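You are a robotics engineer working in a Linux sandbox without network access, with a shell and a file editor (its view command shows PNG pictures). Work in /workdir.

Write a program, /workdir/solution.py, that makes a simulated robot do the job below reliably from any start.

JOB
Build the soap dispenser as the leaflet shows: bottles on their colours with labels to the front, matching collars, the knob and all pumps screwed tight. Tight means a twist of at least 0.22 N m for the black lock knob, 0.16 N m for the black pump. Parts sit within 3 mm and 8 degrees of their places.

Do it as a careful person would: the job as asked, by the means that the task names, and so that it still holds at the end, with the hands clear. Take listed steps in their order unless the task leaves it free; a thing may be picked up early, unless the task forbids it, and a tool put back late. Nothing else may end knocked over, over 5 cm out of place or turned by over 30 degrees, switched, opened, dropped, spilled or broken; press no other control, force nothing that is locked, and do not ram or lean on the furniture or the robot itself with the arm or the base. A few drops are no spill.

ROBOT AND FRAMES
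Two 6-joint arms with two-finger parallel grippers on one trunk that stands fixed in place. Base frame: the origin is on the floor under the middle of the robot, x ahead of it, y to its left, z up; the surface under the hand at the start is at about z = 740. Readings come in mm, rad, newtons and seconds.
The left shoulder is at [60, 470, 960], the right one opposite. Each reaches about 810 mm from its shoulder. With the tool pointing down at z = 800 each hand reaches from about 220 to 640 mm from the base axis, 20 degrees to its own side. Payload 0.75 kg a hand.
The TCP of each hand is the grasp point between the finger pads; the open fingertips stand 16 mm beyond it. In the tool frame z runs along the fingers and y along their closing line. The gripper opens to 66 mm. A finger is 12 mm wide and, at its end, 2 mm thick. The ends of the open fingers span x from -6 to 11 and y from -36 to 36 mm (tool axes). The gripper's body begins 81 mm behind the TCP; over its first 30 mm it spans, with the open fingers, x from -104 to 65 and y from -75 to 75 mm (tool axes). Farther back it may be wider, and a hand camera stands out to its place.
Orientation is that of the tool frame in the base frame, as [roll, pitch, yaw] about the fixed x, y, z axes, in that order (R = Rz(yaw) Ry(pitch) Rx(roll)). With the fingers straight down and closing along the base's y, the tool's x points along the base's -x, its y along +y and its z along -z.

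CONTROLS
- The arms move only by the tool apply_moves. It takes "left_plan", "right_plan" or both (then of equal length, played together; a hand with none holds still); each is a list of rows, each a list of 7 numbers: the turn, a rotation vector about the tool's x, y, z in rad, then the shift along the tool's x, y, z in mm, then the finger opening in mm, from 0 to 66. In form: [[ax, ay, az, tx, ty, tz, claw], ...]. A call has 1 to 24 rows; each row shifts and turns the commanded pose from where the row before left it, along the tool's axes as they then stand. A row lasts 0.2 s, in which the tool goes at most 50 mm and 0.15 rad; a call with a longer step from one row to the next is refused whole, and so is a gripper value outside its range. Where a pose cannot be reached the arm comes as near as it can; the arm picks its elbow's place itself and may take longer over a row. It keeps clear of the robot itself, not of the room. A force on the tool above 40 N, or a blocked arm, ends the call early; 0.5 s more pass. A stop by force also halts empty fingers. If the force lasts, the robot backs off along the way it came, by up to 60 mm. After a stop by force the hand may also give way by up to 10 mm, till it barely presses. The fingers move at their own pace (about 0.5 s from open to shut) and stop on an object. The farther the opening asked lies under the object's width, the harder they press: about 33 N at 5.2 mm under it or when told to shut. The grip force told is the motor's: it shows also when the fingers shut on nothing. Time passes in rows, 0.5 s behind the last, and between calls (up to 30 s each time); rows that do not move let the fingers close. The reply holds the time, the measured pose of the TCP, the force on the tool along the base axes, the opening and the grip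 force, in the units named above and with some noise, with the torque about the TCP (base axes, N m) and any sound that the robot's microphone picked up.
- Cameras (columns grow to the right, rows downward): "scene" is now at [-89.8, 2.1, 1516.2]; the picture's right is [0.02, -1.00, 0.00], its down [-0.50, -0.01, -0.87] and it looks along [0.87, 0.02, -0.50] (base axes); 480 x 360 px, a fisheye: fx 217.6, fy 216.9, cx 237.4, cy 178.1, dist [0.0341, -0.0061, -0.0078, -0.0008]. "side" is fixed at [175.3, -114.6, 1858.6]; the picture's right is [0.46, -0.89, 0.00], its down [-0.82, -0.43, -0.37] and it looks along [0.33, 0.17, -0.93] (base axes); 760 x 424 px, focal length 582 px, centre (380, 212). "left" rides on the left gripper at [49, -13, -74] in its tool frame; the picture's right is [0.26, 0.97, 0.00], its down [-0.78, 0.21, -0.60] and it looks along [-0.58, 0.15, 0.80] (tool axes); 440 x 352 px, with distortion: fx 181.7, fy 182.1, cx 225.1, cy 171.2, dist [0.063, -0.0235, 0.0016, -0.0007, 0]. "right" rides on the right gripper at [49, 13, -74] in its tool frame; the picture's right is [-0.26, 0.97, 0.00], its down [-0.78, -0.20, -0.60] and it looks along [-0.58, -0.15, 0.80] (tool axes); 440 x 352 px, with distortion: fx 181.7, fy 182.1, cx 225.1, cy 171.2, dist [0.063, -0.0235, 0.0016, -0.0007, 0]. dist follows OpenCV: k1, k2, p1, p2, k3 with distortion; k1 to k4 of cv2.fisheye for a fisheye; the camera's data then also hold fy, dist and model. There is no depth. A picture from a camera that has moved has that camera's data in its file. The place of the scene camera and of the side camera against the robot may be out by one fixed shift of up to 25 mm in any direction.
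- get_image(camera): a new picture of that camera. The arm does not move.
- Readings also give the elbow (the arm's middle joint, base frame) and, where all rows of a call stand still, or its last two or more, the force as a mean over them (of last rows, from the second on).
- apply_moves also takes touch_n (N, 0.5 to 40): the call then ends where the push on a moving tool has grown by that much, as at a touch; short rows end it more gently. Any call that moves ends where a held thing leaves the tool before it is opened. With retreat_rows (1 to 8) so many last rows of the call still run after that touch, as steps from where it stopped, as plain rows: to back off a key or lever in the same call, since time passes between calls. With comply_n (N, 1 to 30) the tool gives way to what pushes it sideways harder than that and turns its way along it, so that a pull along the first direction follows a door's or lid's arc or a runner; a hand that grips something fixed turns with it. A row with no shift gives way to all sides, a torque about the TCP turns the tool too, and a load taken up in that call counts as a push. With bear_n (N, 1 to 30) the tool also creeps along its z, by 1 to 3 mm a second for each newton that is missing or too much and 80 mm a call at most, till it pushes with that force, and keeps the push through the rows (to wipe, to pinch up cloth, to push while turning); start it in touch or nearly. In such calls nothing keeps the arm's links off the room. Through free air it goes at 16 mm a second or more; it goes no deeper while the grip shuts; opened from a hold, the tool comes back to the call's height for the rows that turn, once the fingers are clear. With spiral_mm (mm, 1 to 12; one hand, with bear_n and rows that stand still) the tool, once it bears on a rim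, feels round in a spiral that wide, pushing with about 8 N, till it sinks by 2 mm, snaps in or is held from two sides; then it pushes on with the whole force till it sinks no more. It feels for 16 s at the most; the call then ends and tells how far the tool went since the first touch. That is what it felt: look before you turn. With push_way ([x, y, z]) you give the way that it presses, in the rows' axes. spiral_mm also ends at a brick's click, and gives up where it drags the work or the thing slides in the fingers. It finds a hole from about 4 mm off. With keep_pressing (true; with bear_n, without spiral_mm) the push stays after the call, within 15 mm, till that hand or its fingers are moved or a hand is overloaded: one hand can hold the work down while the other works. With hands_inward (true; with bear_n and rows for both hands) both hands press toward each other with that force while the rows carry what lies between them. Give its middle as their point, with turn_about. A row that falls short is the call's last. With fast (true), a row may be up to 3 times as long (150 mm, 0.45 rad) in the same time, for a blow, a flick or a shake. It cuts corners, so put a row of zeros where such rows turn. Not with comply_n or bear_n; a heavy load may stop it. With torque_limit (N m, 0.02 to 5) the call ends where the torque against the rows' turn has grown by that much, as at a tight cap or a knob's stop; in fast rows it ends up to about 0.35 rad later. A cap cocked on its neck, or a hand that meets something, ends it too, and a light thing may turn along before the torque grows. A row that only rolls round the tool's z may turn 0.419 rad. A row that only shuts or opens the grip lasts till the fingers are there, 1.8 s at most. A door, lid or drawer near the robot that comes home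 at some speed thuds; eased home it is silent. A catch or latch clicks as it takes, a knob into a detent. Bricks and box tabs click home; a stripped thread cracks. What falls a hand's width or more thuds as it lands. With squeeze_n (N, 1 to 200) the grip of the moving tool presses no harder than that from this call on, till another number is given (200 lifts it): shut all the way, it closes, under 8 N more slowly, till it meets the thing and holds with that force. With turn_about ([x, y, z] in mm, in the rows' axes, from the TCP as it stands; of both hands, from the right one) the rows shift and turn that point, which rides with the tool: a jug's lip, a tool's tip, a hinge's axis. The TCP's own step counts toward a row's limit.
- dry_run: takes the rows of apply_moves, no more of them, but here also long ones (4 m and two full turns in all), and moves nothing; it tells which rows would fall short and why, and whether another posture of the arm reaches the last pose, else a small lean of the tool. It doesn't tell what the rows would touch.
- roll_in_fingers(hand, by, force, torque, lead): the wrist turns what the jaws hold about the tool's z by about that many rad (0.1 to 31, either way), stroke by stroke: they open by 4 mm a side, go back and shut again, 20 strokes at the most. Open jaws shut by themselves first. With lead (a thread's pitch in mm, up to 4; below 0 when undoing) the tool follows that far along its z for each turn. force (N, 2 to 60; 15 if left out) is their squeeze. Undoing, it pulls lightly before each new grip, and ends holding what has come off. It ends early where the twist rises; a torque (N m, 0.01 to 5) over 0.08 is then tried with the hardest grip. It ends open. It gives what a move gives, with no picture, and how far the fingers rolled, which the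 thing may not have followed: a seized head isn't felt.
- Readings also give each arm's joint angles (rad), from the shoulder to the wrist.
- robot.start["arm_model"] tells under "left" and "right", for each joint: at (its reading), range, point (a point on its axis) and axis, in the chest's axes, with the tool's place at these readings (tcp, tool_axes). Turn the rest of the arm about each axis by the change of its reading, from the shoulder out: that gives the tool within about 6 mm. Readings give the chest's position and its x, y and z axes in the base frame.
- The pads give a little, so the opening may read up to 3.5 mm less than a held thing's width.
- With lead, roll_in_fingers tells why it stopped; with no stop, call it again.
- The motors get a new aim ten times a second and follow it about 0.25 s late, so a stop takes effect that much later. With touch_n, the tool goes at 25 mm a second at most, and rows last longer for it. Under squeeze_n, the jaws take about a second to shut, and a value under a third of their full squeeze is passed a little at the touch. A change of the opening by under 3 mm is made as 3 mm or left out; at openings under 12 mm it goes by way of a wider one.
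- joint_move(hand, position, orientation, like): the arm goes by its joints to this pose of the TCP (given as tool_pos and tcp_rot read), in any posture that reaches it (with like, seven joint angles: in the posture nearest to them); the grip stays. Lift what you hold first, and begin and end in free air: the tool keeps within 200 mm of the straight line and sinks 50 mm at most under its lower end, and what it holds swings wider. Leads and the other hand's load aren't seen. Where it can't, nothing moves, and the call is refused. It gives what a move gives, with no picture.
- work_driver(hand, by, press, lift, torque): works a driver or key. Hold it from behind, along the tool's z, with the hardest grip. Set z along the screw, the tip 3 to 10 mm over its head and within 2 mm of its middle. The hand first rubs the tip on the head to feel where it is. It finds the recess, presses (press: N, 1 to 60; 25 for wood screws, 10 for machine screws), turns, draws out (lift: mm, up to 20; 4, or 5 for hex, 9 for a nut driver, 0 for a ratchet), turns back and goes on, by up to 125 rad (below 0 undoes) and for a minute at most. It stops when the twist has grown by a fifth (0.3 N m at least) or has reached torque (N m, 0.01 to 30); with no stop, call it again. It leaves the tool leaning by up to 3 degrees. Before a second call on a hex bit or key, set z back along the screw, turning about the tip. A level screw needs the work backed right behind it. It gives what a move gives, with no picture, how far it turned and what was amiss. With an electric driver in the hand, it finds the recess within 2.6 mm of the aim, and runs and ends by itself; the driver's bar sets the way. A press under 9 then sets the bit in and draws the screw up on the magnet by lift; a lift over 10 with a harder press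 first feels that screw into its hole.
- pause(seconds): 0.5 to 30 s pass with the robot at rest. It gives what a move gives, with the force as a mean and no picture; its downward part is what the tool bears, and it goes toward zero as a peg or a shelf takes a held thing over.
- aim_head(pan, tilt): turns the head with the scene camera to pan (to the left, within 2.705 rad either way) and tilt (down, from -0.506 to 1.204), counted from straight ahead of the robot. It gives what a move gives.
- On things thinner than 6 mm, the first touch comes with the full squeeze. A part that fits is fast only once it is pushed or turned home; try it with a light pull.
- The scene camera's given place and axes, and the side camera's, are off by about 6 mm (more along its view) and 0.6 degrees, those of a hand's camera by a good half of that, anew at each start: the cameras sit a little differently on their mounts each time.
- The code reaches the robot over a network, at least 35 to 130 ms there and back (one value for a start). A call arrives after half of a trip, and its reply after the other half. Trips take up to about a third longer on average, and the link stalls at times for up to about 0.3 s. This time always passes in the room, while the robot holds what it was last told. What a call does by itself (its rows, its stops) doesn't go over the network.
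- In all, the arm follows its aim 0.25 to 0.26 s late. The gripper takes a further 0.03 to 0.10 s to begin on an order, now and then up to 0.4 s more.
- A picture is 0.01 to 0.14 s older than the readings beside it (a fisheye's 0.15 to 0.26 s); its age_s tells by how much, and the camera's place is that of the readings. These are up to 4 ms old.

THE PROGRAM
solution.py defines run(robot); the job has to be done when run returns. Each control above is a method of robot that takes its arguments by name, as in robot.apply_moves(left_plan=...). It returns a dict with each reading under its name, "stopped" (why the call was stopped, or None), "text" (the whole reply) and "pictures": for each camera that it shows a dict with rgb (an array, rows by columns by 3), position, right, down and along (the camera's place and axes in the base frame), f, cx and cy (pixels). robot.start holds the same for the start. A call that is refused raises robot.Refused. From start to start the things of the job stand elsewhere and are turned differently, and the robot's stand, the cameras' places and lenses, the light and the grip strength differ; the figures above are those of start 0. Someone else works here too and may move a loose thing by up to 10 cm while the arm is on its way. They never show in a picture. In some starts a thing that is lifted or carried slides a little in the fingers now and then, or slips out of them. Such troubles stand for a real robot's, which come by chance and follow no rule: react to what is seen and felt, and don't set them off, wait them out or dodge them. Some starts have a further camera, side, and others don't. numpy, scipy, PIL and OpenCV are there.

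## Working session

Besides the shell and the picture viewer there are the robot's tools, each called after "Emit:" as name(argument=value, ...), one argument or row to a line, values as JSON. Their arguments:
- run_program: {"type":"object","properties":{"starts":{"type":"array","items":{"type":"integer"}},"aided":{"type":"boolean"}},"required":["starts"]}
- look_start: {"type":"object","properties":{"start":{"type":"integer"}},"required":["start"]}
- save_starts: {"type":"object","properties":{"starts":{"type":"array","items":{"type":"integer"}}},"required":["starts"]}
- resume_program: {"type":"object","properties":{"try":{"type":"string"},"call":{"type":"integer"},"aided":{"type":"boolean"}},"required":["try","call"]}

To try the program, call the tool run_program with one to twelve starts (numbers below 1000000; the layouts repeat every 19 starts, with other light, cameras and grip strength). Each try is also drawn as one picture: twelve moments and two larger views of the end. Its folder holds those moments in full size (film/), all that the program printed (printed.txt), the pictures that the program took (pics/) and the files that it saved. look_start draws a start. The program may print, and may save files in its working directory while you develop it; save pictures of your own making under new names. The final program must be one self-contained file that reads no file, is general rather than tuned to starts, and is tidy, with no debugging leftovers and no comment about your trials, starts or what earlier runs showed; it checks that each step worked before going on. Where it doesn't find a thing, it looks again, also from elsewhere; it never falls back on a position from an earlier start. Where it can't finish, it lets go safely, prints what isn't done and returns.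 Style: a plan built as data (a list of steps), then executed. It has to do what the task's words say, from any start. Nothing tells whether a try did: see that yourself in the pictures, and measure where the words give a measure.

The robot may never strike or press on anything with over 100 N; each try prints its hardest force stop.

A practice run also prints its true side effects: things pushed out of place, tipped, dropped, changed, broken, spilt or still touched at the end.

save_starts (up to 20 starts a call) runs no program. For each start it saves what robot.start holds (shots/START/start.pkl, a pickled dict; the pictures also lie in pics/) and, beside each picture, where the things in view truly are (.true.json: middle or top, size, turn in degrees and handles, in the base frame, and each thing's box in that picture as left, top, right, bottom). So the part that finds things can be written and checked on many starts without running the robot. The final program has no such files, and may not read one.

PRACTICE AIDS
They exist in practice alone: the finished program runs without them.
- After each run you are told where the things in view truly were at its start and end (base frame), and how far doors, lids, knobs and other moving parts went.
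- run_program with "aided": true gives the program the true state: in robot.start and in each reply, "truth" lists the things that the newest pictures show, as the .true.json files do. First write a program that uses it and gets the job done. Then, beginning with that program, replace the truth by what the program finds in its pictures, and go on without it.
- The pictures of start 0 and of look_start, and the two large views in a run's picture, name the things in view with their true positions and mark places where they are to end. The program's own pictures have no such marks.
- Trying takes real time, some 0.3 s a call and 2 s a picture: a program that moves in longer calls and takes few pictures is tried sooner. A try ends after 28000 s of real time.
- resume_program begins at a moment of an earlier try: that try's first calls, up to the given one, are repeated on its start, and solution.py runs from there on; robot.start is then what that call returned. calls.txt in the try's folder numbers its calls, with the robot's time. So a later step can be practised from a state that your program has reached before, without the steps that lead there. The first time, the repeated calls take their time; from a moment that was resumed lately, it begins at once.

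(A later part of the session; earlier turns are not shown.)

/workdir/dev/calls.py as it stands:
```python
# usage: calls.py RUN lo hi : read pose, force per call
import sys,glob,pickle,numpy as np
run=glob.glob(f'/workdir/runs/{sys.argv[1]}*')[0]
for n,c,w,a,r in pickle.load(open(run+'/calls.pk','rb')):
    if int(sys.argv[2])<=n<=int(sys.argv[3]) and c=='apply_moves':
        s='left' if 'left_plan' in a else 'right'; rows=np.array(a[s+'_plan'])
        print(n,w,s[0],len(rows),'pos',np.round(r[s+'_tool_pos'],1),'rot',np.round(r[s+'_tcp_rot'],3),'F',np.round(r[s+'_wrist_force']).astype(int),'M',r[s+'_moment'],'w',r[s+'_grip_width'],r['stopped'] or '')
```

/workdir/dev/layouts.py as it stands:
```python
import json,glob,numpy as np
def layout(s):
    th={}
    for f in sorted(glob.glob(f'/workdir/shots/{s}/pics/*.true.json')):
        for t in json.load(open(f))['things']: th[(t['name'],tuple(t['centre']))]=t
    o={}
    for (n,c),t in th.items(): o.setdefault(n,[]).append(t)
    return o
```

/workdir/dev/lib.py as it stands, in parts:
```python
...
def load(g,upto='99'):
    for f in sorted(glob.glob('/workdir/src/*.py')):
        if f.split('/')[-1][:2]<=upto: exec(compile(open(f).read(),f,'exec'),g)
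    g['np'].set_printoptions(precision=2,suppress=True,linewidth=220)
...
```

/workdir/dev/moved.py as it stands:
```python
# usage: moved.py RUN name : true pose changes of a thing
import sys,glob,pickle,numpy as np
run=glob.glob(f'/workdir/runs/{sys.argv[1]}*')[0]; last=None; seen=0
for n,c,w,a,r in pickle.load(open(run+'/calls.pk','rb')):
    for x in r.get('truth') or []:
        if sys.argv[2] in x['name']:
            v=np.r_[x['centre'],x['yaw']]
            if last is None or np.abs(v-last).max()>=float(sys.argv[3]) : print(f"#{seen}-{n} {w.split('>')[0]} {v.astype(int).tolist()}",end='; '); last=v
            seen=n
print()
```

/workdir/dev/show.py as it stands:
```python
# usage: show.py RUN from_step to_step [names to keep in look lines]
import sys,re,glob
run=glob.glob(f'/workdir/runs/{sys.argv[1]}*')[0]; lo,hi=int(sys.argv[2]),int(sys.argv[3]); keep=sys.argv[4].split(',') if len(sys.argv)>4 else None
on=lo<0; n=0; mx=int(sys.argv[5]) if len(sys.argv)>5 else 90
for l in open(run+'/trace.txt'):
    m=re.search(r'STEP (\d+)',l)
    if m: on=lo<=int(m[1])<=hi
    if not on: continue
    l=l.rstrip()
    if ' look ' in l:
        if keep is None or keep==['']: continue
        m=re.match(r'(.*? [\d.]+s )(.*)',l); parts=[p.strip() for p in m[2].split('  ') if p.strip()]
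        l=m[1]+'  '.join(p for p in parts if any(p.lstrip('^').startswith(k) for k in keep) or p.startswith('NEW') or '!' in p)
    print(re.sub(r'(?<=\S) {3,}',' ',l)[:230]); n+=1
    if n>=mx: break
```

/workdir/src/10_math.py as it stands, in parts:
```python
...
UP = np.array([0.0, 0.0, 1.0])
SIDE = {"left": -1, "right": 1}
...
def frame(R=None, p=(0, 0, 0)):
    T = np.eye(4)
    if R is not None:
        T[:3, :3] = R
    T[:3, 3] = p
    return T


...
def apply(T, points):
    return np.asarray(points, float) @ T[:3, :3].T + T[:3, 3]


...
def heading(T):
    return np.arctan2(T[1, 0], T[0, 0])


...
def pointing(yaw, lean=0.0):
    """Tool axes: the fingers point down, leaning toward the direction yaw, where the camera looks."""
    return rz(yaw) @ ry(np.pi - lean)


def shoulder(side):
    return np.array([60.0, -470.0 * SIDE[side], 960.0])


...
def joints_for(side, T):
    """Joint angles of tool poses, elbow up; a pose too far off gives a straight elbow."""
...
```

View /tmp/v.png

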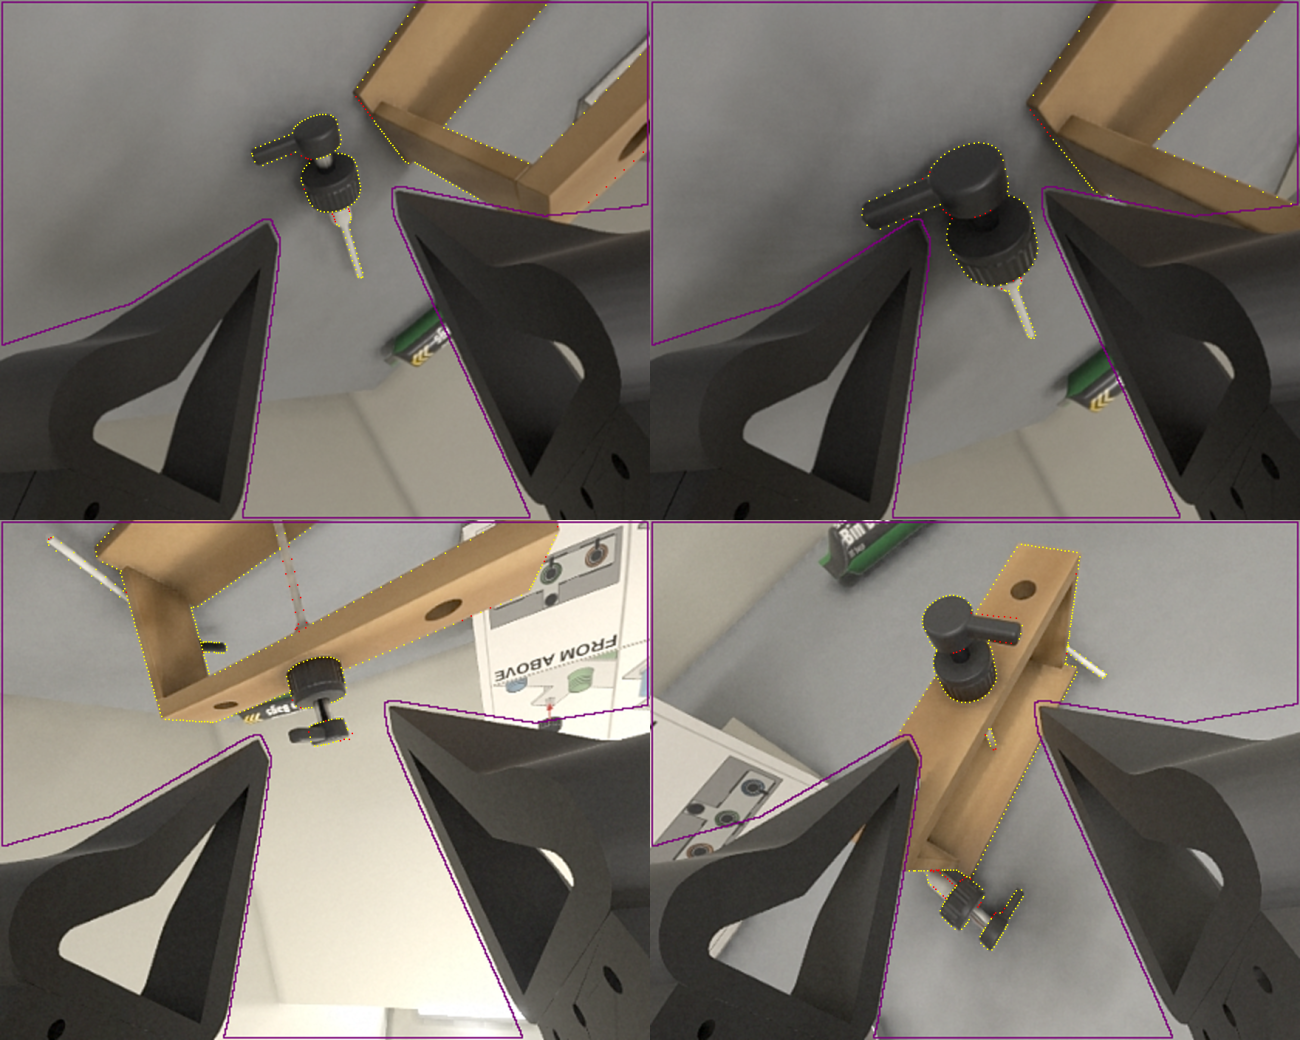

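```bash
cd /workdir; python3 dev/show.py 031_start94 5 5 knob 400 | cut -c1-150 | awk 'NR<=34 || (NR>=95 && NR<=150)'
```

```text
#245 t424 STEP 5 screw the lock knob tight
#245 t424  strokes right lean 0.6 span 2.2
#247 t428 look r tighten 0.4s knob 0.86/49 (3,2,-1|-0)
#252 t433 settle [5] True off 0.9 1mrad z 0.1 q3 0.61
#253 t435 grip [1] 0 -> 26.6 F(-4,-3,0) grip 22.9
#254 t439 on [1] True 2.20 made 2.19 twist 0.15 lead 9 w 26.5
#256 t442 grip [1] 50.0 -> 50.5 F(-1,-2,-1) grip 0.1
#258 t447 on [1] True -2.19 made -2.18 twist -0.12 lead -8 w 50.5
#259 t447 look r tighten 0.7s knob 0.85/50 (3,2,-0|0)
#263 t451 settle [4] True off 0.4 12mrad z 0.6 q3 0.71
#264 t452 grip [1] 0 -> 26.5 F(-2,-2,0) grip 22.9
#265 t457 on [1] True 2.20 made 2.22 twist 0.10 lead -8 w 26.5
#267 t459 grip [1] 50.0 -> 50.4 F(0,-0,-1) grip 0.0
#269 t465 on [1] True -2.22 made -2.19 twist -0.12 lead -11 w 50.4
#270 t465 look r tighten 0.3s knob 0.82/50 (3,1,-1|0)
#271 t466 settle [1] True off 0.7 26mrad z 0.2 q3 0.71
#272 t468 grip [1] 0 -> 26.7 F(-8,-6,-0) grip 22.9
#273 t472 on [1] True 2.20 made 2.19 twist 0.17 lead -2 w 26.5
#275 t475 grip [1] 50.0 -> 50.4 F(1,2,-0) grip 0.0
#277 t480 on [1] True -2.19 made -2.17 twist -0.13 lead -7 w 50.4
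#278 t480 look r tighten 0.4s knob 0.84/50 (3,1,-1|0)
#284 t486 settle [6] False off 0.1 14mrad z 1.3 q3 0.77
#285 t487 grip [1] 0 -> 26.9 F(-3,-1,1) grip 23.1
#286 t491 on [1] True 2.20 made 2.21 twist 0.14 lead -7 w 26.5
#288 t494 grip [1] 50.0 -> 50.4 F(0,1,1) grip 0.0
#290 t499 on [1] True -2.21 made -2.19 twist -0.17 lead -7 w 50.4
#291 t499 look r tighten 0.4s knob 0.82/50 (3,2,-0|0)
#295 t503 settle [4] True off 0.8 14mrad z 0.6 q3 0.78
#296 t504 grip [1] 0 -> 26.7 F(-5,-4,1) grip 23.3
#297 t509 on [1] True 2.20 made 2.21 twist 0.11 lead -2 w 26.7
#299 t511 grip [1] 50.0 -> 49.7 F(-0,-1,1) grip 0.0
#301 t516 on [1] True -2.21 made -2.21 twist -0.13 lead -9 w 49.7
#302 t516 look r tighten 0.3s knob 0.82/50 (3,2,-0|0)
#304 t518 settle [2] True off 0.4 15mrad z -0.1 q3 0.71
#398 t683 grip [1] 0 -> 26.7 F(10,8,-1) grip 23.0
#399 t687 on [1] True 2.20 made 2.19 twist -0.02 lead 0 w 26.9
#401 t690 grip [1] 50.0 -> 49.8 F(-5,-9,-1) grip 0.1
#403 t695 on [1] True -2.19 made -2.13 twist -0.87 lead -30 w 46.9
#404 t695 look r tighten 0.9s knob 0.89/38 (3,1,-1|-0)
#410 t702 settle [6] False off 1.0 15mrad z 3.6 q3 0.61
#411 t703 grip [1] 0 -> 0.0 F(0,0,2) grip 13.7
#411 t703  TROUBLE the fingers missed the knob
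#413 t705 grip [1] 24.0 -> 23.9 F(-12,-10,-0) grip 0.1
#414 t707  strokes left lean 0.6 span 2.3
#417 t718 look l tighten 1.6s knob 0.88/42 (2,1,-0|-0)
#420 t723 settle [3] True off 1.2 12mrad z 1.7 q3 0.76
#421 t724 grip [1] 0 -> 26.6 F(-4,9,-3) grip 23.2
#422 t729 on [1] True 2.30 made 2.26 twist 0.36 lead -34 w 27.2
#424 t731 grip [1] 50.0 -> 50.0 F(9,-7,-1) grip 0.0
#426 t736 on [1] True -2.26 made -2.25 twist -0.10 lead 3 w 50.0
#427 t736 look l tighten 0.7s knob 0.84/48 (3,2,1|-0)
#429 t739 settle [2] True off 0.3 25mrad z -1.8 q3 0.80
#430 t740 grip [1] 0 -> 26.5 F(4,-5,-1) grip 23.3
#431 t742 on [1] True 0.82 made 0.78 twist 0.37 lead -45 w 26.5
#432 t745 on [1] True 0.70 made 1.51 twist 0.12 lead -15 w 20.3
#433 t747 >> tighten>on stopped in row 6 (left hand): the held thing left the tool; the commanded pose is now the measured one
#433 t747 on [1] False 0.70 made 1.78 twist -0.13 lead 0 w 0.0
#434 t748 on [1] True 0.03 made 1.79 twist -0.32 lead 1 w 0.0
#435 t749 on [1] True 0.03 made 1.83 twist 0.18 lead -0 w 0.0
#436 t750 on [1] True 0.03 made 1.87 twist 0.20 lead -7 w 0.0
#437 t750 on [1] True 0.03 made 1.90 twist 0.18 lead -7 w 0.0
#438 t751 on [1] True 0.03 made 1.93 twist 0.21 lead -5 w 0.0
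#439 t752 on [1] True 0.03 made 1.96 twist 0.21 lead -7 w 0.0
#440 t753 on [1] True 0.03 made 1.98 twist 0.23 lead -13 w 0.0
#441 t754 on [1] True 0.03 made 2.01 twist 0.27 lead -12 w 0.0
#442 t754 on [1] True 0.03 made 2.05 twist 0.24 lead -11 w 0.0
#443 t755 on [1] True 0.03 made 2.08 twist 0.20 lead 4 w 0.0
#444 t756 on [1] True 0.03 made 2.12 twist 0.21 lead 2 w 0.0
#445 t757 on [1] True 0.03 made 2.14 twist 0.27 lead 0 w 0.0
#447 t759 grip [1] 50.0 -> 49.6 F(-4,2,0) grip 0.1
#449 t764 on [1] True -2.14 made -2.16 twist -0.22 lead -3 w 49.6
#450 t764 look l tighten 1.0s knob 0.78/50 (2,2,1|-0)
#452 t767 settle [2] True off 0.6 4mrad z 1.7 q3 0.72
#453 t768 grip [1] 0 -> 26.5 F(-1,1,3) grip 23.4
#454 t770 >> tighten>on stopped in row 3 (left hand): the torque grew by the amount asked; the commanded pose is now the measured one
#454 t770 on [1] False 0.70 made 0.11 twist -0.33 lead 0 w 26.5
#455 t771 on [1] True 0.03 made 0.11 twist -0.04 lead -26 w 26.5
#456 t772 on [1] True 0.03 made 0.13 twist 0.59 lead -48 w 26.5
#457 t772 on [1] True 0.03 made 0.15 twist 0.46 lead -50 w 26.6
#458 t773 on [1] True 0.03 made 0.19 twist 0.46 lead -46 w 26.7
#459 t774 on [1] True 0.03 made 0.22 twist 0.43 lead -47 w 26.9
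#460 t775 on [1] True 0.03 made 0.25 twist 0.42 lead -41 w 26.9
#461 t776 on [1] True 0.03 made 0.28 twist 0.39 lead -43 w 27.0
#462 t776 on [1] True 0.03 made 0.31 twist 0.41 lead -46 w 27.0
#463 t777 on [1] True 0.03 made 0.35 twist 0.37 lead -41 w 27.0
#464 t778 on [1] True 0.03 made 0.38 twist 0.32 lead -40 w 27.0
#465 t779 on [1] True 0.03 made 0.42 twist 0.31 lead -35 w 26.9
#466 t780 on [1] True 0.03 made 0.46 twist 0.22 lead -29 w 26.7
#468 t781 grip [1] 50.0 -> 49.8 F(1,-3,-1) grip 0.1
#470 t784 on [1] True -0.46 made -0.45 twist -0.10 lead -2 w 49.8
```

```bash
cd /workdir; python3 dev/moved.py 031_start94 "dispenser stand" 2 | head -40; python3 dev/show.py 031_start94 5 5 knob,stan 400 | cut -c1-150 | awk 'NR>=66 && NR<=96'; python3 dev/show.py 031_start94 5 5 knob 400 | cut -c1-150 | awk 'NR>150' | head -40; python3 dev/calls.py 031_start94 385 404 | cut -c1-170
```

```text
#0-1 survey [519, -20, 804, 70]; #253-254 tighten [515, -21, 804, 71]; #272-273 tighten [511, -21, 804, 73]; #317-318 tighten [508, -22, 804, 74]; #326-327 tighten [506, -22, 804, 75]; #371-372 tighten [504, -22, 804, 75]; #397-398 tighten [502, -22, 804, 76]; #402-403 tighten [515, -9, 804, 76]; #404-405 tighten [528, 5, 804, 74]; #405-406 tighten [531, 13, 804, 72]; #431-432 tighten [533, 13, 806, 72]; #432-433 tighten [532, 12, 804, 72]; #522-523 tighten [533, 9, 804, 73]; #664-665 tighten [536, 7, 804, 74]; #1066-1067 tighten [538, 7, 805, 75]; #1204-1205 tighten [532, 5, 804, 72]; 
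#357 t609 on [1] True 2.20 made 2.21 twist 0.15 lead -2 w 27.0
#359 t611 grip [1] 50.0 -> 50.0 F(-1,-1,-1) grip 0.0
#361 t616 on [1] True -2.21 made -2.19 twist -0.16 lead -2 w 50.0
#362 t616 look r tighten 0.3s knob 0.78/50 (3,1,-0|-0)
#362 t616 settle [0] True off 0.4 27mrad z -0.0 q3 0.81
#363 t618 grip [1] 0 -> 26.9 F(-5,-5,2) grip 23.5
#364 t622 on [1] True 2.20 made 2.20 twist 0.11 lead -1 w 26.9
#366 t624 grip [1] 50.0 -> 49.8 F(-3,-4,0) grip 0.0
#368 t629 on [1] True -2.20 made -2.18 twist -0.34 lead -6 w 49.1
#369 t629 look r tighten 1.3s knob 0.87/50 (4,1,-1|-0)
#370 t632 settle [1] True off 0.3 7mrad z 0.2 q3 0.81
#371 t633 grip [1] 0 -> 26.5 F(6,6,-0) grip 23.7
#372 t637 on [1] True 2.20 made 2.20 twist 0.20 lead 0 w 26.5
#374 t639 grip [1] 50.0 -> 50.4 F(-6,-10,-1) grip 0.1
#376 t644 on [1] True -2.20 made -2.18 twist -0.38 lead -9 w 49.6
#377 t644 look r tighten 1.5s knob 0.86/49 (3,-0,0|-0)
#379 t648 settle [2] True off 0.6 6mrad z 0.8 q3 0.83
#380 t649 grip [1] 0 -> 26.5 F(12,8,2) grip 23.1
#381 t654 on [1] True 2.20 made 2.20 twist 0.09 lead -8 w 26.5
#383 t656 grip [1] 50.0 -> 50.4 F(-4,-6,-1) grip 0.0
#385 t662 on [1] True -2.20 made -2.17 twist -0.42 lead -9 w 49.6
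#386 t662 look r tighten 1.3s knob 0.98/49 (4,0,-0|-0)
#388 t665 settle [2] True off 0.5 6mrad z -1.5 q3 0.85
#389 t666 grip [1] 0 -> 26.7 F(-7,-5,3) grip 23.4
#390 t670 on [1] True 2.20 made 2.20 twist 0.17 lead 0 w 26.7
#392 t673 grip [1] 50.0 -> 49.8 F(-5,-9,-1) grip 0.1
#394 t678 on [1] True -2.20 made -2.16 twist -0.51 lead -20 w 48.6
#395 t678 look r tighten 1.4s knob 0.88/49 (4,0,0|-0)
#397 t681 settle [2] True off 0.7 9mrad z -1.2 q3 0.85
#398 t683 grip [1] 0 -> 26.7 F(10,8,-1) grip 23.0
#399 t687 on [1] True 2.20 made 2.19 twist -0.02 lead 0 w 26.9
#471 t784 look l tighten 0.8s knob 0.83/49 (3,2,1|0)
#474 t787 settle [3] True off 0.4 23mrad z 0.4 q3 0.78
#475 t788 grip [1] 0 -> 26.7 F(1,-2,-0) grip 22.7
#476 t790 >> tighten>on stopped in row 4 (left hand): the torque grew by the amount asked; the commanded pose is now the measured one
#476 t790 on [1] False 0.70 made 0.13 twist -0.29 lead 0 w 26.5
#477 t791 on [1] True 0.03 made 0.13 twist 0.25 lead -33 w 26.5
#478 t792 on [1] True 0.03 made 0.15 twist 0.60 lead -46 w 26.5
#479 t792 on [1] True 0.03 made 0.18 twist 0.53 lead -38 w 26.5
#480 t793 on [1] True 0.03 made 0.20 twist 0.58 lead -42 w 26.5
#481 t794 on [1] True 0.03 made 0.24 twist 0.54 lead -46 w 26.6
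#482 t795 on [1] True 0.03 made 0.26 twist 0.57 lead -40 w 26.7
#483 t796 on [1] True 0.03 made 0.29 twist 0.58 lead -50 w 26.7
#484 t796 on [1] True 0.03 made 0.33 twist 0.46 lead -44 w 26.6
#485 t797 on [1] True 0.03 made 0.37 twist 0.40 lead -32 w 26.5
#486 t798 on [1] True 0.03 made 0.39 twist 0.39 lead -40 w 26.2
#487 t799 on [1] True 0.03 made 0.43 twist 0.36 lead -38 w 26.0
#488 t800 on [1] True 0.03 made 0.45 twist 0.39 lead -39 w 25.9
#490 t801 grip [1] 50.0 -> 49.8 F(-0,-0,-2) grip 0.1
#492 t804 on [1] True -0.45 made -0.46 twist -0.14 lead -5 w 49.8
#493 t804 look l tighten 0.4s knob 0.72/50 (3,2,1|-0)
#496 t807 settle [3] True off 0.5 14mrad z 2.8 q3 0.69
#497 t808 grip [1] 0 -> 26.6 F(-2,4,0) grip 23.1
#498 t810 >> tighten>on stopped in row 3 (left hand): the torque grew by the amount asked; the commanded pose is now the measured one
#498 t810 on [1] False 0.70 made 0.10 twist -0.38 lead 0 w 26.3
#499 t810 on [1] True 0.03 made 0.10 twist 0.44 lead -32 w 26.3
#500 t811 on [1] True 0.03 made 0.12 twist 0.52 lead -40 w 26.5
#501 t812 on [1] True 0.03 made 0.13 twist 0.66 lead -55 w 26.5
#502 t813 on [1] True 0.03 made 0.16 twist 0.68 lead -52 w 26.7
#503 t814 on [1] True 0.03 made 0.20 twist 0.54 lead -50 w 26.7
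#504 t815 on [1] True 0.03 made 0.24 twist 0.50 lead -46 w 26.7
#505 t815 on [1] True 0.03 made 0.27 twist 0.47 lead -46 w 26.9
#506 t816 on [1] True 0.03 made 0.31 twist 0.40 lead -43 w 27.0
#507 t817 on [1] True 0.03 made 0.34 twist 0.35 lead -41 w 27.0
#508 t818 on [1] True 0.03 made 0.37 twist 0.29 lead -37 w 27.0
#509 t819 on [1] True 0.03 made 0.41 twist 0.28 lead -38 w 26.9
#510 t819 on [1] True 0.03 made 0.43 twist 0.29 lead -37 w 26.9
#512 t822 grip [1] 50.0 -> 49.8 F(-0,1,-0) grip 0.0
#514 t824 on [1] True -0.43 made -0.43 twist -0.10 lead -12 w 49.8
#515 t824 look l tighten 0.8s knob 0.77/48 (3,2,1|-0)
#518 t828 settle [3] True off 1.1 5mrad z -0.4 q3 0.73
385 tighten>on r 19 pos [473.8 -26.3 879.1] rot [ 3.096  0.632 -1.248] F [-12 -12   3] M [0.04, -0.23, -0.23] w 49.6 
387 tighten>settle r 2 pos [469.8 -21.7 885.1] rot [ 3.131  0.63  -1.197] F [11  9 -3] M [0.04, 0.01, 0.0] w 50.4 
388 tighten>settle r 1 pos [471.  -21.9 880.4] rot [ 3.126  0.635 -1.204] F [1 0 2] M [-0.05, 0.07, 0.09] w 50.4 
389 tighten>grip r 1 pos [470.5 -21.8 879.7] rot [ 3.123  0.636 -1.206] F [-7 -5  3] M [0.05, -0.13, -0.06] w 26.7 
390 tighten>on r 19 pos [462.2 -19.4 871.8] rot [-3.115  0.571  2.871] F [ -9 -12   3] M [0.21, -0.15, 0.08] w 26.7 
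391 tighten>let_go r 1 pos [462.2 -19.4 871.8] rot [-3.117  0.571  2.869] F [-3 -4  2] M [0.15, 0.11, 0.09] w 26.7 
392 tighten>let_go>grip r 1 pos [462.  -19.8 872.3] rot [-3.114  0.571  2.868] F [-5 -9 -1] M [0.15, -0.06, 0.1] w 49.8 
393 tighten>let_go r 1 pos [462.1 -19.8 872.3] rot [-3.115  0.571  2.866] F [1 2 1] M [-0.1, 0.13, -0.06] w 49.8 
394 tighten>on r 19 pos [473.8 -25.7 879.1] rot [ 3.093  0.637 -1.253] F [-13 -12   3] M [0.12, -0.13, -0.32] w 48.6 
396 tighten>settle r 2 pos [472.9 -25.9 878.9] rot [ 3.098  0.627 -1.239] F [ 7  3 -1] M [0.02, 0.14, -0.09] w 49.0 
397 tighten>settle r 1 pos [469.9 -22.4 880.2] rot [ 3.124  0.625 -1.199] F [ 7  5 -2] M [-0.07, 0.12, 0.09] w 49.7 
398 tighten>grip r 1 pos [467.6 -18.3 880.7] rot [ 3.133  0.625 -1.189] F [10  8 -1] M [0.01, 0.23, 0.02] w 26.7 
399 tighten>on r 19 pos [465.7 -20.4 872.6] rot [-3.093  0.559  2.899] F [-4 -6  7] M [-0.05, 0.13, -0.04] w 26.9 
400 tighten>let_go r 1 pos [465.8 -20.4 872.6] rot [-3.093  0.559  2.899] F [2 4 6] M [0.13, -0.01, 0.03] w 26.9 
401 tighten>let_go>grip r 1 pos [465.6 -20.5 873.5] rot [-3.093  0.559  2.894] F [-5 -9 -1] M [0.14, -0.03, 0.09] w 49.8 
402 tighten>let_go r 1 pos [463.3 -17.3 872.2] rot [-3.098  0.56   2.904] F [3 5 2] M [-0.08, 0.1, -0.08] w 49.8 
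403 tighten>on r 19 pos [469.4 -37.5 865.8] rot [ 3.068  0.607 -1.253] F [-19 -20   4] M [-0.05, -0.15, -0.43] w 46.9 
```

```bash
cd /workdir/dev; cat lib.py | head -30; cat allfake.sh; sed -n 1,60p fake.py; python3 - <<'E'
import pickle
w=pickle.load(open('worlds.pkl','rb')); print(type(w), list(w)[:20]); x=w[0]; print(type(x), str(x)[:600])
E
```

```text
import glob,sys,pickle,time
sys.path.insert(0,'/workdir/dev')
def load(g,upto='99'):
    for f in sorted(glob.glob('/workdir/src/*.py')):
        if f.split('/')[-1][:2]<=upto: exec(compile(open(f).read(),f,'exec'),g)
    g['np'].set_printoptions(precision=2,suppress=True,linewidth=220)
def draw(v,outlines,zoom=2,mask=True,gamma=0.75):
    import cv2,numpy as np
    im=(255*(v.lens['rgb']/255.)**gamma).astype(np.uint8)
    if mask: im[(v.clear==0)&(cv2.dilate(v.clear,np.ones((3,3),np.uint8))>0)]=(120,0,120)
    im=cv2.resize(im,None,fx=zoom,fy=zoom,interpolation=cv2.INTER_CUBIC)
    for o in outlines:
        if not len(o): continue
        _,px,n,_,sc=v.image_of(o,o.thing.place()[0]); f,pl=v.edges_near(o,px,n,2.5)
        for p,ff,w in zip(px,f,pl):
            q=((p+0.5)*zoom-0.5+0.5).astype(int)
            if 0<=q[0]<im.shape[1]-1 and 0<=q[1]<im.shape[0]-1: im[q[1]:q[1]+(zoom>1)+1,q[0]:q[0]+(zoom>1)+1]=(255,255,0) if w>0.5 and abs(ff)<1.3 else (255,0,0)
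    return im
cd /workdir/dev; timeout 550 python3 fake.py "${1:-list(range(19))}[::2]" > /tmp/a.txt 2>&1 & timeout 550 python3 fake.py "${1:-list(range(19))}[1::2]" > /tmp/b.txt 2>&1; wait; cat /tmp/a.txt /tmp/b.txt | grep -a -v "is built" | uniq -c | sed 's/Not done.*//; s/^ *1 //' | cut -c1-420
# kinematic check of planning and step logic on the true layouts, without physics or pictures
import os; os.environ['OMP_NUM_THREADS']=os.environ['OPENBLAS_NUM_THREADS']='1'
from lib import *; load(globals(),'99')
from layouts import layout
NAMES={'dispenser stand':'stand','orange shampoo bottle':'orange bottle','green conditioner bottle':'green bottle','blue shower gel bottle':'blue bottle','lock plate':'plate','black lock knob':'knob','black pump':'pump','oak plate rest':'rest','oak pump rack':'rack'}
def true_pose(t):
    k=NAMES.get(t['name'],t['name']); R=rz(np.radians(t['yaw'])); c=np.array(t['centre'],float)
    off={'plate':[0,21.5,2],'pump':[0,-9,-25]}.get(k,[0,0,t['size'][2]/2])
    return k,frame(R,c-R@off)
class Fake:
    class Refused(Exception): pass
    def __init__(s,n):
        s.start=pickle.load(open(f'/workdir/shots/{n}/start.pkl','rb')); s.r=dict(s.start); s.t=0; s.calls=0; s.pics=0; s.cell=None; s.plan=0; s.room=9
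    def aim_head(s,**k): return s.r
    def apply_moves(s,left_plan=None,right_plan=None,**o):
        side='left' if left_plan else 'right'; rows=left_plan or right_plan; r=s.r=dict(s.r); a=s.cell.arms[side]; T=a.command.copy()
        assert len(rows)<=24; told=False
        for row in rows:
            roll=norm(np.array(row[3:6]))<1e-9 and norm(np.array(row[:2]))<1e-9
            assert norm(np.array(row[3:6]))<=50 and norm(np.array(row[:3]))<=(0.419 if roll else 0.15),row
            T=T@nudge(np.array(row[:6])); q=joints_for(side,T); room=np.minimum(q-JOINT_LOW,JOINT_HIGH-q)
            if room.min()<-0.02 and not told:
                told=True; import traceback; print('    LIMIT',side,q,[f.name for f in traceback.extract_stack()[4:-3]])
        s.t+=0.2*len(rows)+0.6; s.calls+=1
        r[side+'_tool_pos']=T[:3,3]; r[side+'_tcp_rot']=Rotation.from_matrix(T[:3,:3]).as_euler('xyz'); r['text']=''; r['stopped']=None
        r[side+'_grip_width']=rows[-1][6] or s.width; r[side+'_wrist_force']=[0,0,0]
        r[side+'_moment']=[0,0,0]
        return r
def world(n):
    out=[]
    for name,ts in layout(n).items():
        for t in ts:
            k,T=true_pose(t)
            if k in SHAPES: out.append((k,T,t))
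    return out
WORLD=pickle.load(open('/workdir/dev/worlds.pkl','rb')) if os.path.exists('/workdir/dev/worlds.pkl') else {}
def one(n,verbose=True):
    rb=Fake(n); cell=Cell(rb); rb.cell=cell; cell.belief.state[:]=0
    for a in cell.arms.values(): a.slide*=0
    Arm.learn_friction=lambda s,b:None
    for k,T,inrack in sorted(WORLD[n],key=lambda e:e[0]!='rack'):
        t=next(t for t in cell.things if t.kind==k and not t.known); t.put(T,STANDING,cell.thing('rack') if inrack else None)
        if k in LABELLED: t.shape=LABELLED[k]
    def look(arm,seeking=()): rb.pics+=1; rb.t+=0.15; return cell.things
    cell.look=look; cell.look_over=lambda:None
    g=globals(); log=[]
    def pm(cell,thing,seats,*a):
        t=time.time(); m=PM(cell,thing,seats,*a)
        if m.cost==np.inf or len(a)==2 and a[1]: log.append(f"({m.cost:.1f})"); return m
        rb.width=m.handling.width
        if not isinstance(thing.carrier,Calibration):
            lean=np.arccos(-m.grasp[2,2])*np.sign(-m.grasp[2,0])
            log.append(f"{thing.kind[:2]}{thing.kind.split()[-1][:2] if ' ' in thing.kind else ''}:{m.arm.side[0].upper()}{m.cost:.1f}/{lean:.1f}{'h'+str(CARRYING[thing.kind].index(m.handling)) if m.handling is not CARRYING[thing.kind][0] else ''}{('*R' if m.seats.carrier else '*') if m.seats is not seats else ''}")
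        rb.plan=max(getattr(rb,'plan',0),time.time()-t)
        return m
    def ps(cell,thing,opening):
        o=PS(cell,thing,opening); log.append(f"[{o[0].side[0].upper()} lean {o[1]} span {o[3]-o[2]:.1f}]"); rb.width=THREADS[thing.kind].width
        Stroke.twist=lambda s:max(0,thing.turned+s.made()-THREADS[thing.kind].turn)*2
        return o
    g['plan_move'],g['plan_strokes'],g['Cell']=pm,ps,lambda robot:cell
<class 'dict'> [0, 1, 2, 3, 4, 5, 6, 7, 8, 9, 10, 11, 12, 13, 14, 15, 16, 17, 18]
<class 'list'> [('stand', array([[ 1.21869343e-01, -9.92546152e-01,  0.00000000e+00,
         5.12000000e+02],
       [ 9.92546152e-01,  1.21869343e-01,  0.00000000e+00,
         1.90000000e+01],
       [ 0.00000000e+00,  0.00000000e+00,  1.00000000e+00,
         7.40000000e+02],
       [ 0.00000000e+00,  0.00000000e+00,  0.00000000e+00,
         1.00000000e+00]]), False), ('orange bottle', array([[ 6.97564737e-02,  9.97564050e-01,  0.00000000e+00,
         5.56000000e+02],
       [-9.97564050e-01,  6.97564737e-02,  0.00000000e+00,
         3.90000000e+02],
       [ 0.00000000e+00,  0.00000000e+00,  1.000000
```

```bash
cd /workdir/dev; python3 - <<'E'
from lib import *; load(globals(),'99')
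W=pickle.load(open('worlds.pkl','rb'))
for n in range(19):
    T=[t for k,t,_ in W[n] if k=='stand'][0]; out=[]
    for name,p,h in (('knob',(0,40,116),10.5),('p',(-85,-16,125),38),('p',(0,-16,125),38),('p',(85,-16,125),38)):
        c=apply(T,p)+h*UP; best=[]
        for q3 in (0.58,0.42):
          b=9
          for side in SIDE:
            yaw=np.arctan2(*(c-shoulder(side))[[1,0]])
            for lean in np.arange(0,0.9,0.01):
                R=pointing(yaw,lean); q=joints_for(side,frame(R,c-11*R[:,2]))
                if q[2]>q3: b=min(b,lean); break
          best.append(b)
        out.append(f"{name} {best[0]:.2f}/{best[1]:.2f}")
    print(n,T[:2,3].round(),np.degrees(heading(T)).round(),'  '.join(out))
E
```

```text
0 [512.  19.] 83.0 knob 0.12/0.08  p 0.17/0.13  p 0.36/0.32  p 0.14/0.11
1 [ 455. -144.] 82.0 knob 0.00/0.00  p 0.00/0.00  p 0.00/0.00  p 0.07/0.03
2 [ 407. -165.] -96.0 knob 0.00/0.00  p 0.00/0.00  p 0.00/0.00  p 0.00/0.00
3 [ 475. -101.] -106.0 knob 0.00/0.00  p 0.22/0.19  p 0.00/0.00  p 0.00/0.00
4 [407. -18.] -85.0 knob 0.07/0.04  p 0.00/0.00  p 0.00/0.00  p 0.00/0.00
5 [443. -40.] -99.0 knob 0.08/0.04  p 0.00/0.00  p 0.00/0.00  p 0.00/0.00
6 [481. -41.] -98.0 knob 0.20/0.17  p 0.10/0.07  p 0.08/0.05  p 0.00/0.00
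7 [481. -57.] -95.0 knob 0.16/0.13  p 0.14/0.11  p 0.03/0.00  p 0.00/0.00
8 [389. -99.] -87.0 knob 0.00/0.00  p 0.00/0.00  p 0.00/0.00  p 0.00/0.00
9 [409. -41.] 102.0 knob 0.00/0.00  p 0.00/0.00  p 0.00/0.00  p 0.00/0.00
10 [435. -26.] -87.0 knob 0.13/0.09  p 0.00/0.00  p 0.00/0.00  p 0.00/0.00
11 [ 479. -132.] -84.0 knob 0.00/0.00  p 0.01/0.00  p 0.00/0.00  p 0.00/0.00
12 [490. -27.] -91.0 knob 0.30/0.26  p 0.05/0.02  p 0.15/0.12  p 0.00/0.00
13 [501. -40.] -102.0 knob 0.27/0.23  p 0.18/0.15  p 0.16/0.12  p 0.00/0.00
14 [512. -39.] -86.0 knob 0.35/0.31  p 0.15/0.11  p 0.18/0.15  p 0.00/0.00
15 [473. -81.] 88.0 knob 0.00/0.00  p 0.00/0.00  p 0.02/0.00  p 0.29/0.25
16 [473. -94.] -104.0 knob 0.00/0.00  p 0.23/0.20  p 0.00/0.00  p 0.00/0.00
17 [538.  -5.] -96.0 knob 0.53/0.49  p 0.17/0.14  p 0.39/0.35  p 0.09/0.05
18 [519. -20.] 70.0 knob 0.21/0.17  p 0.01/0.00  p 0.35/0.32  p 0.37/0.33
```

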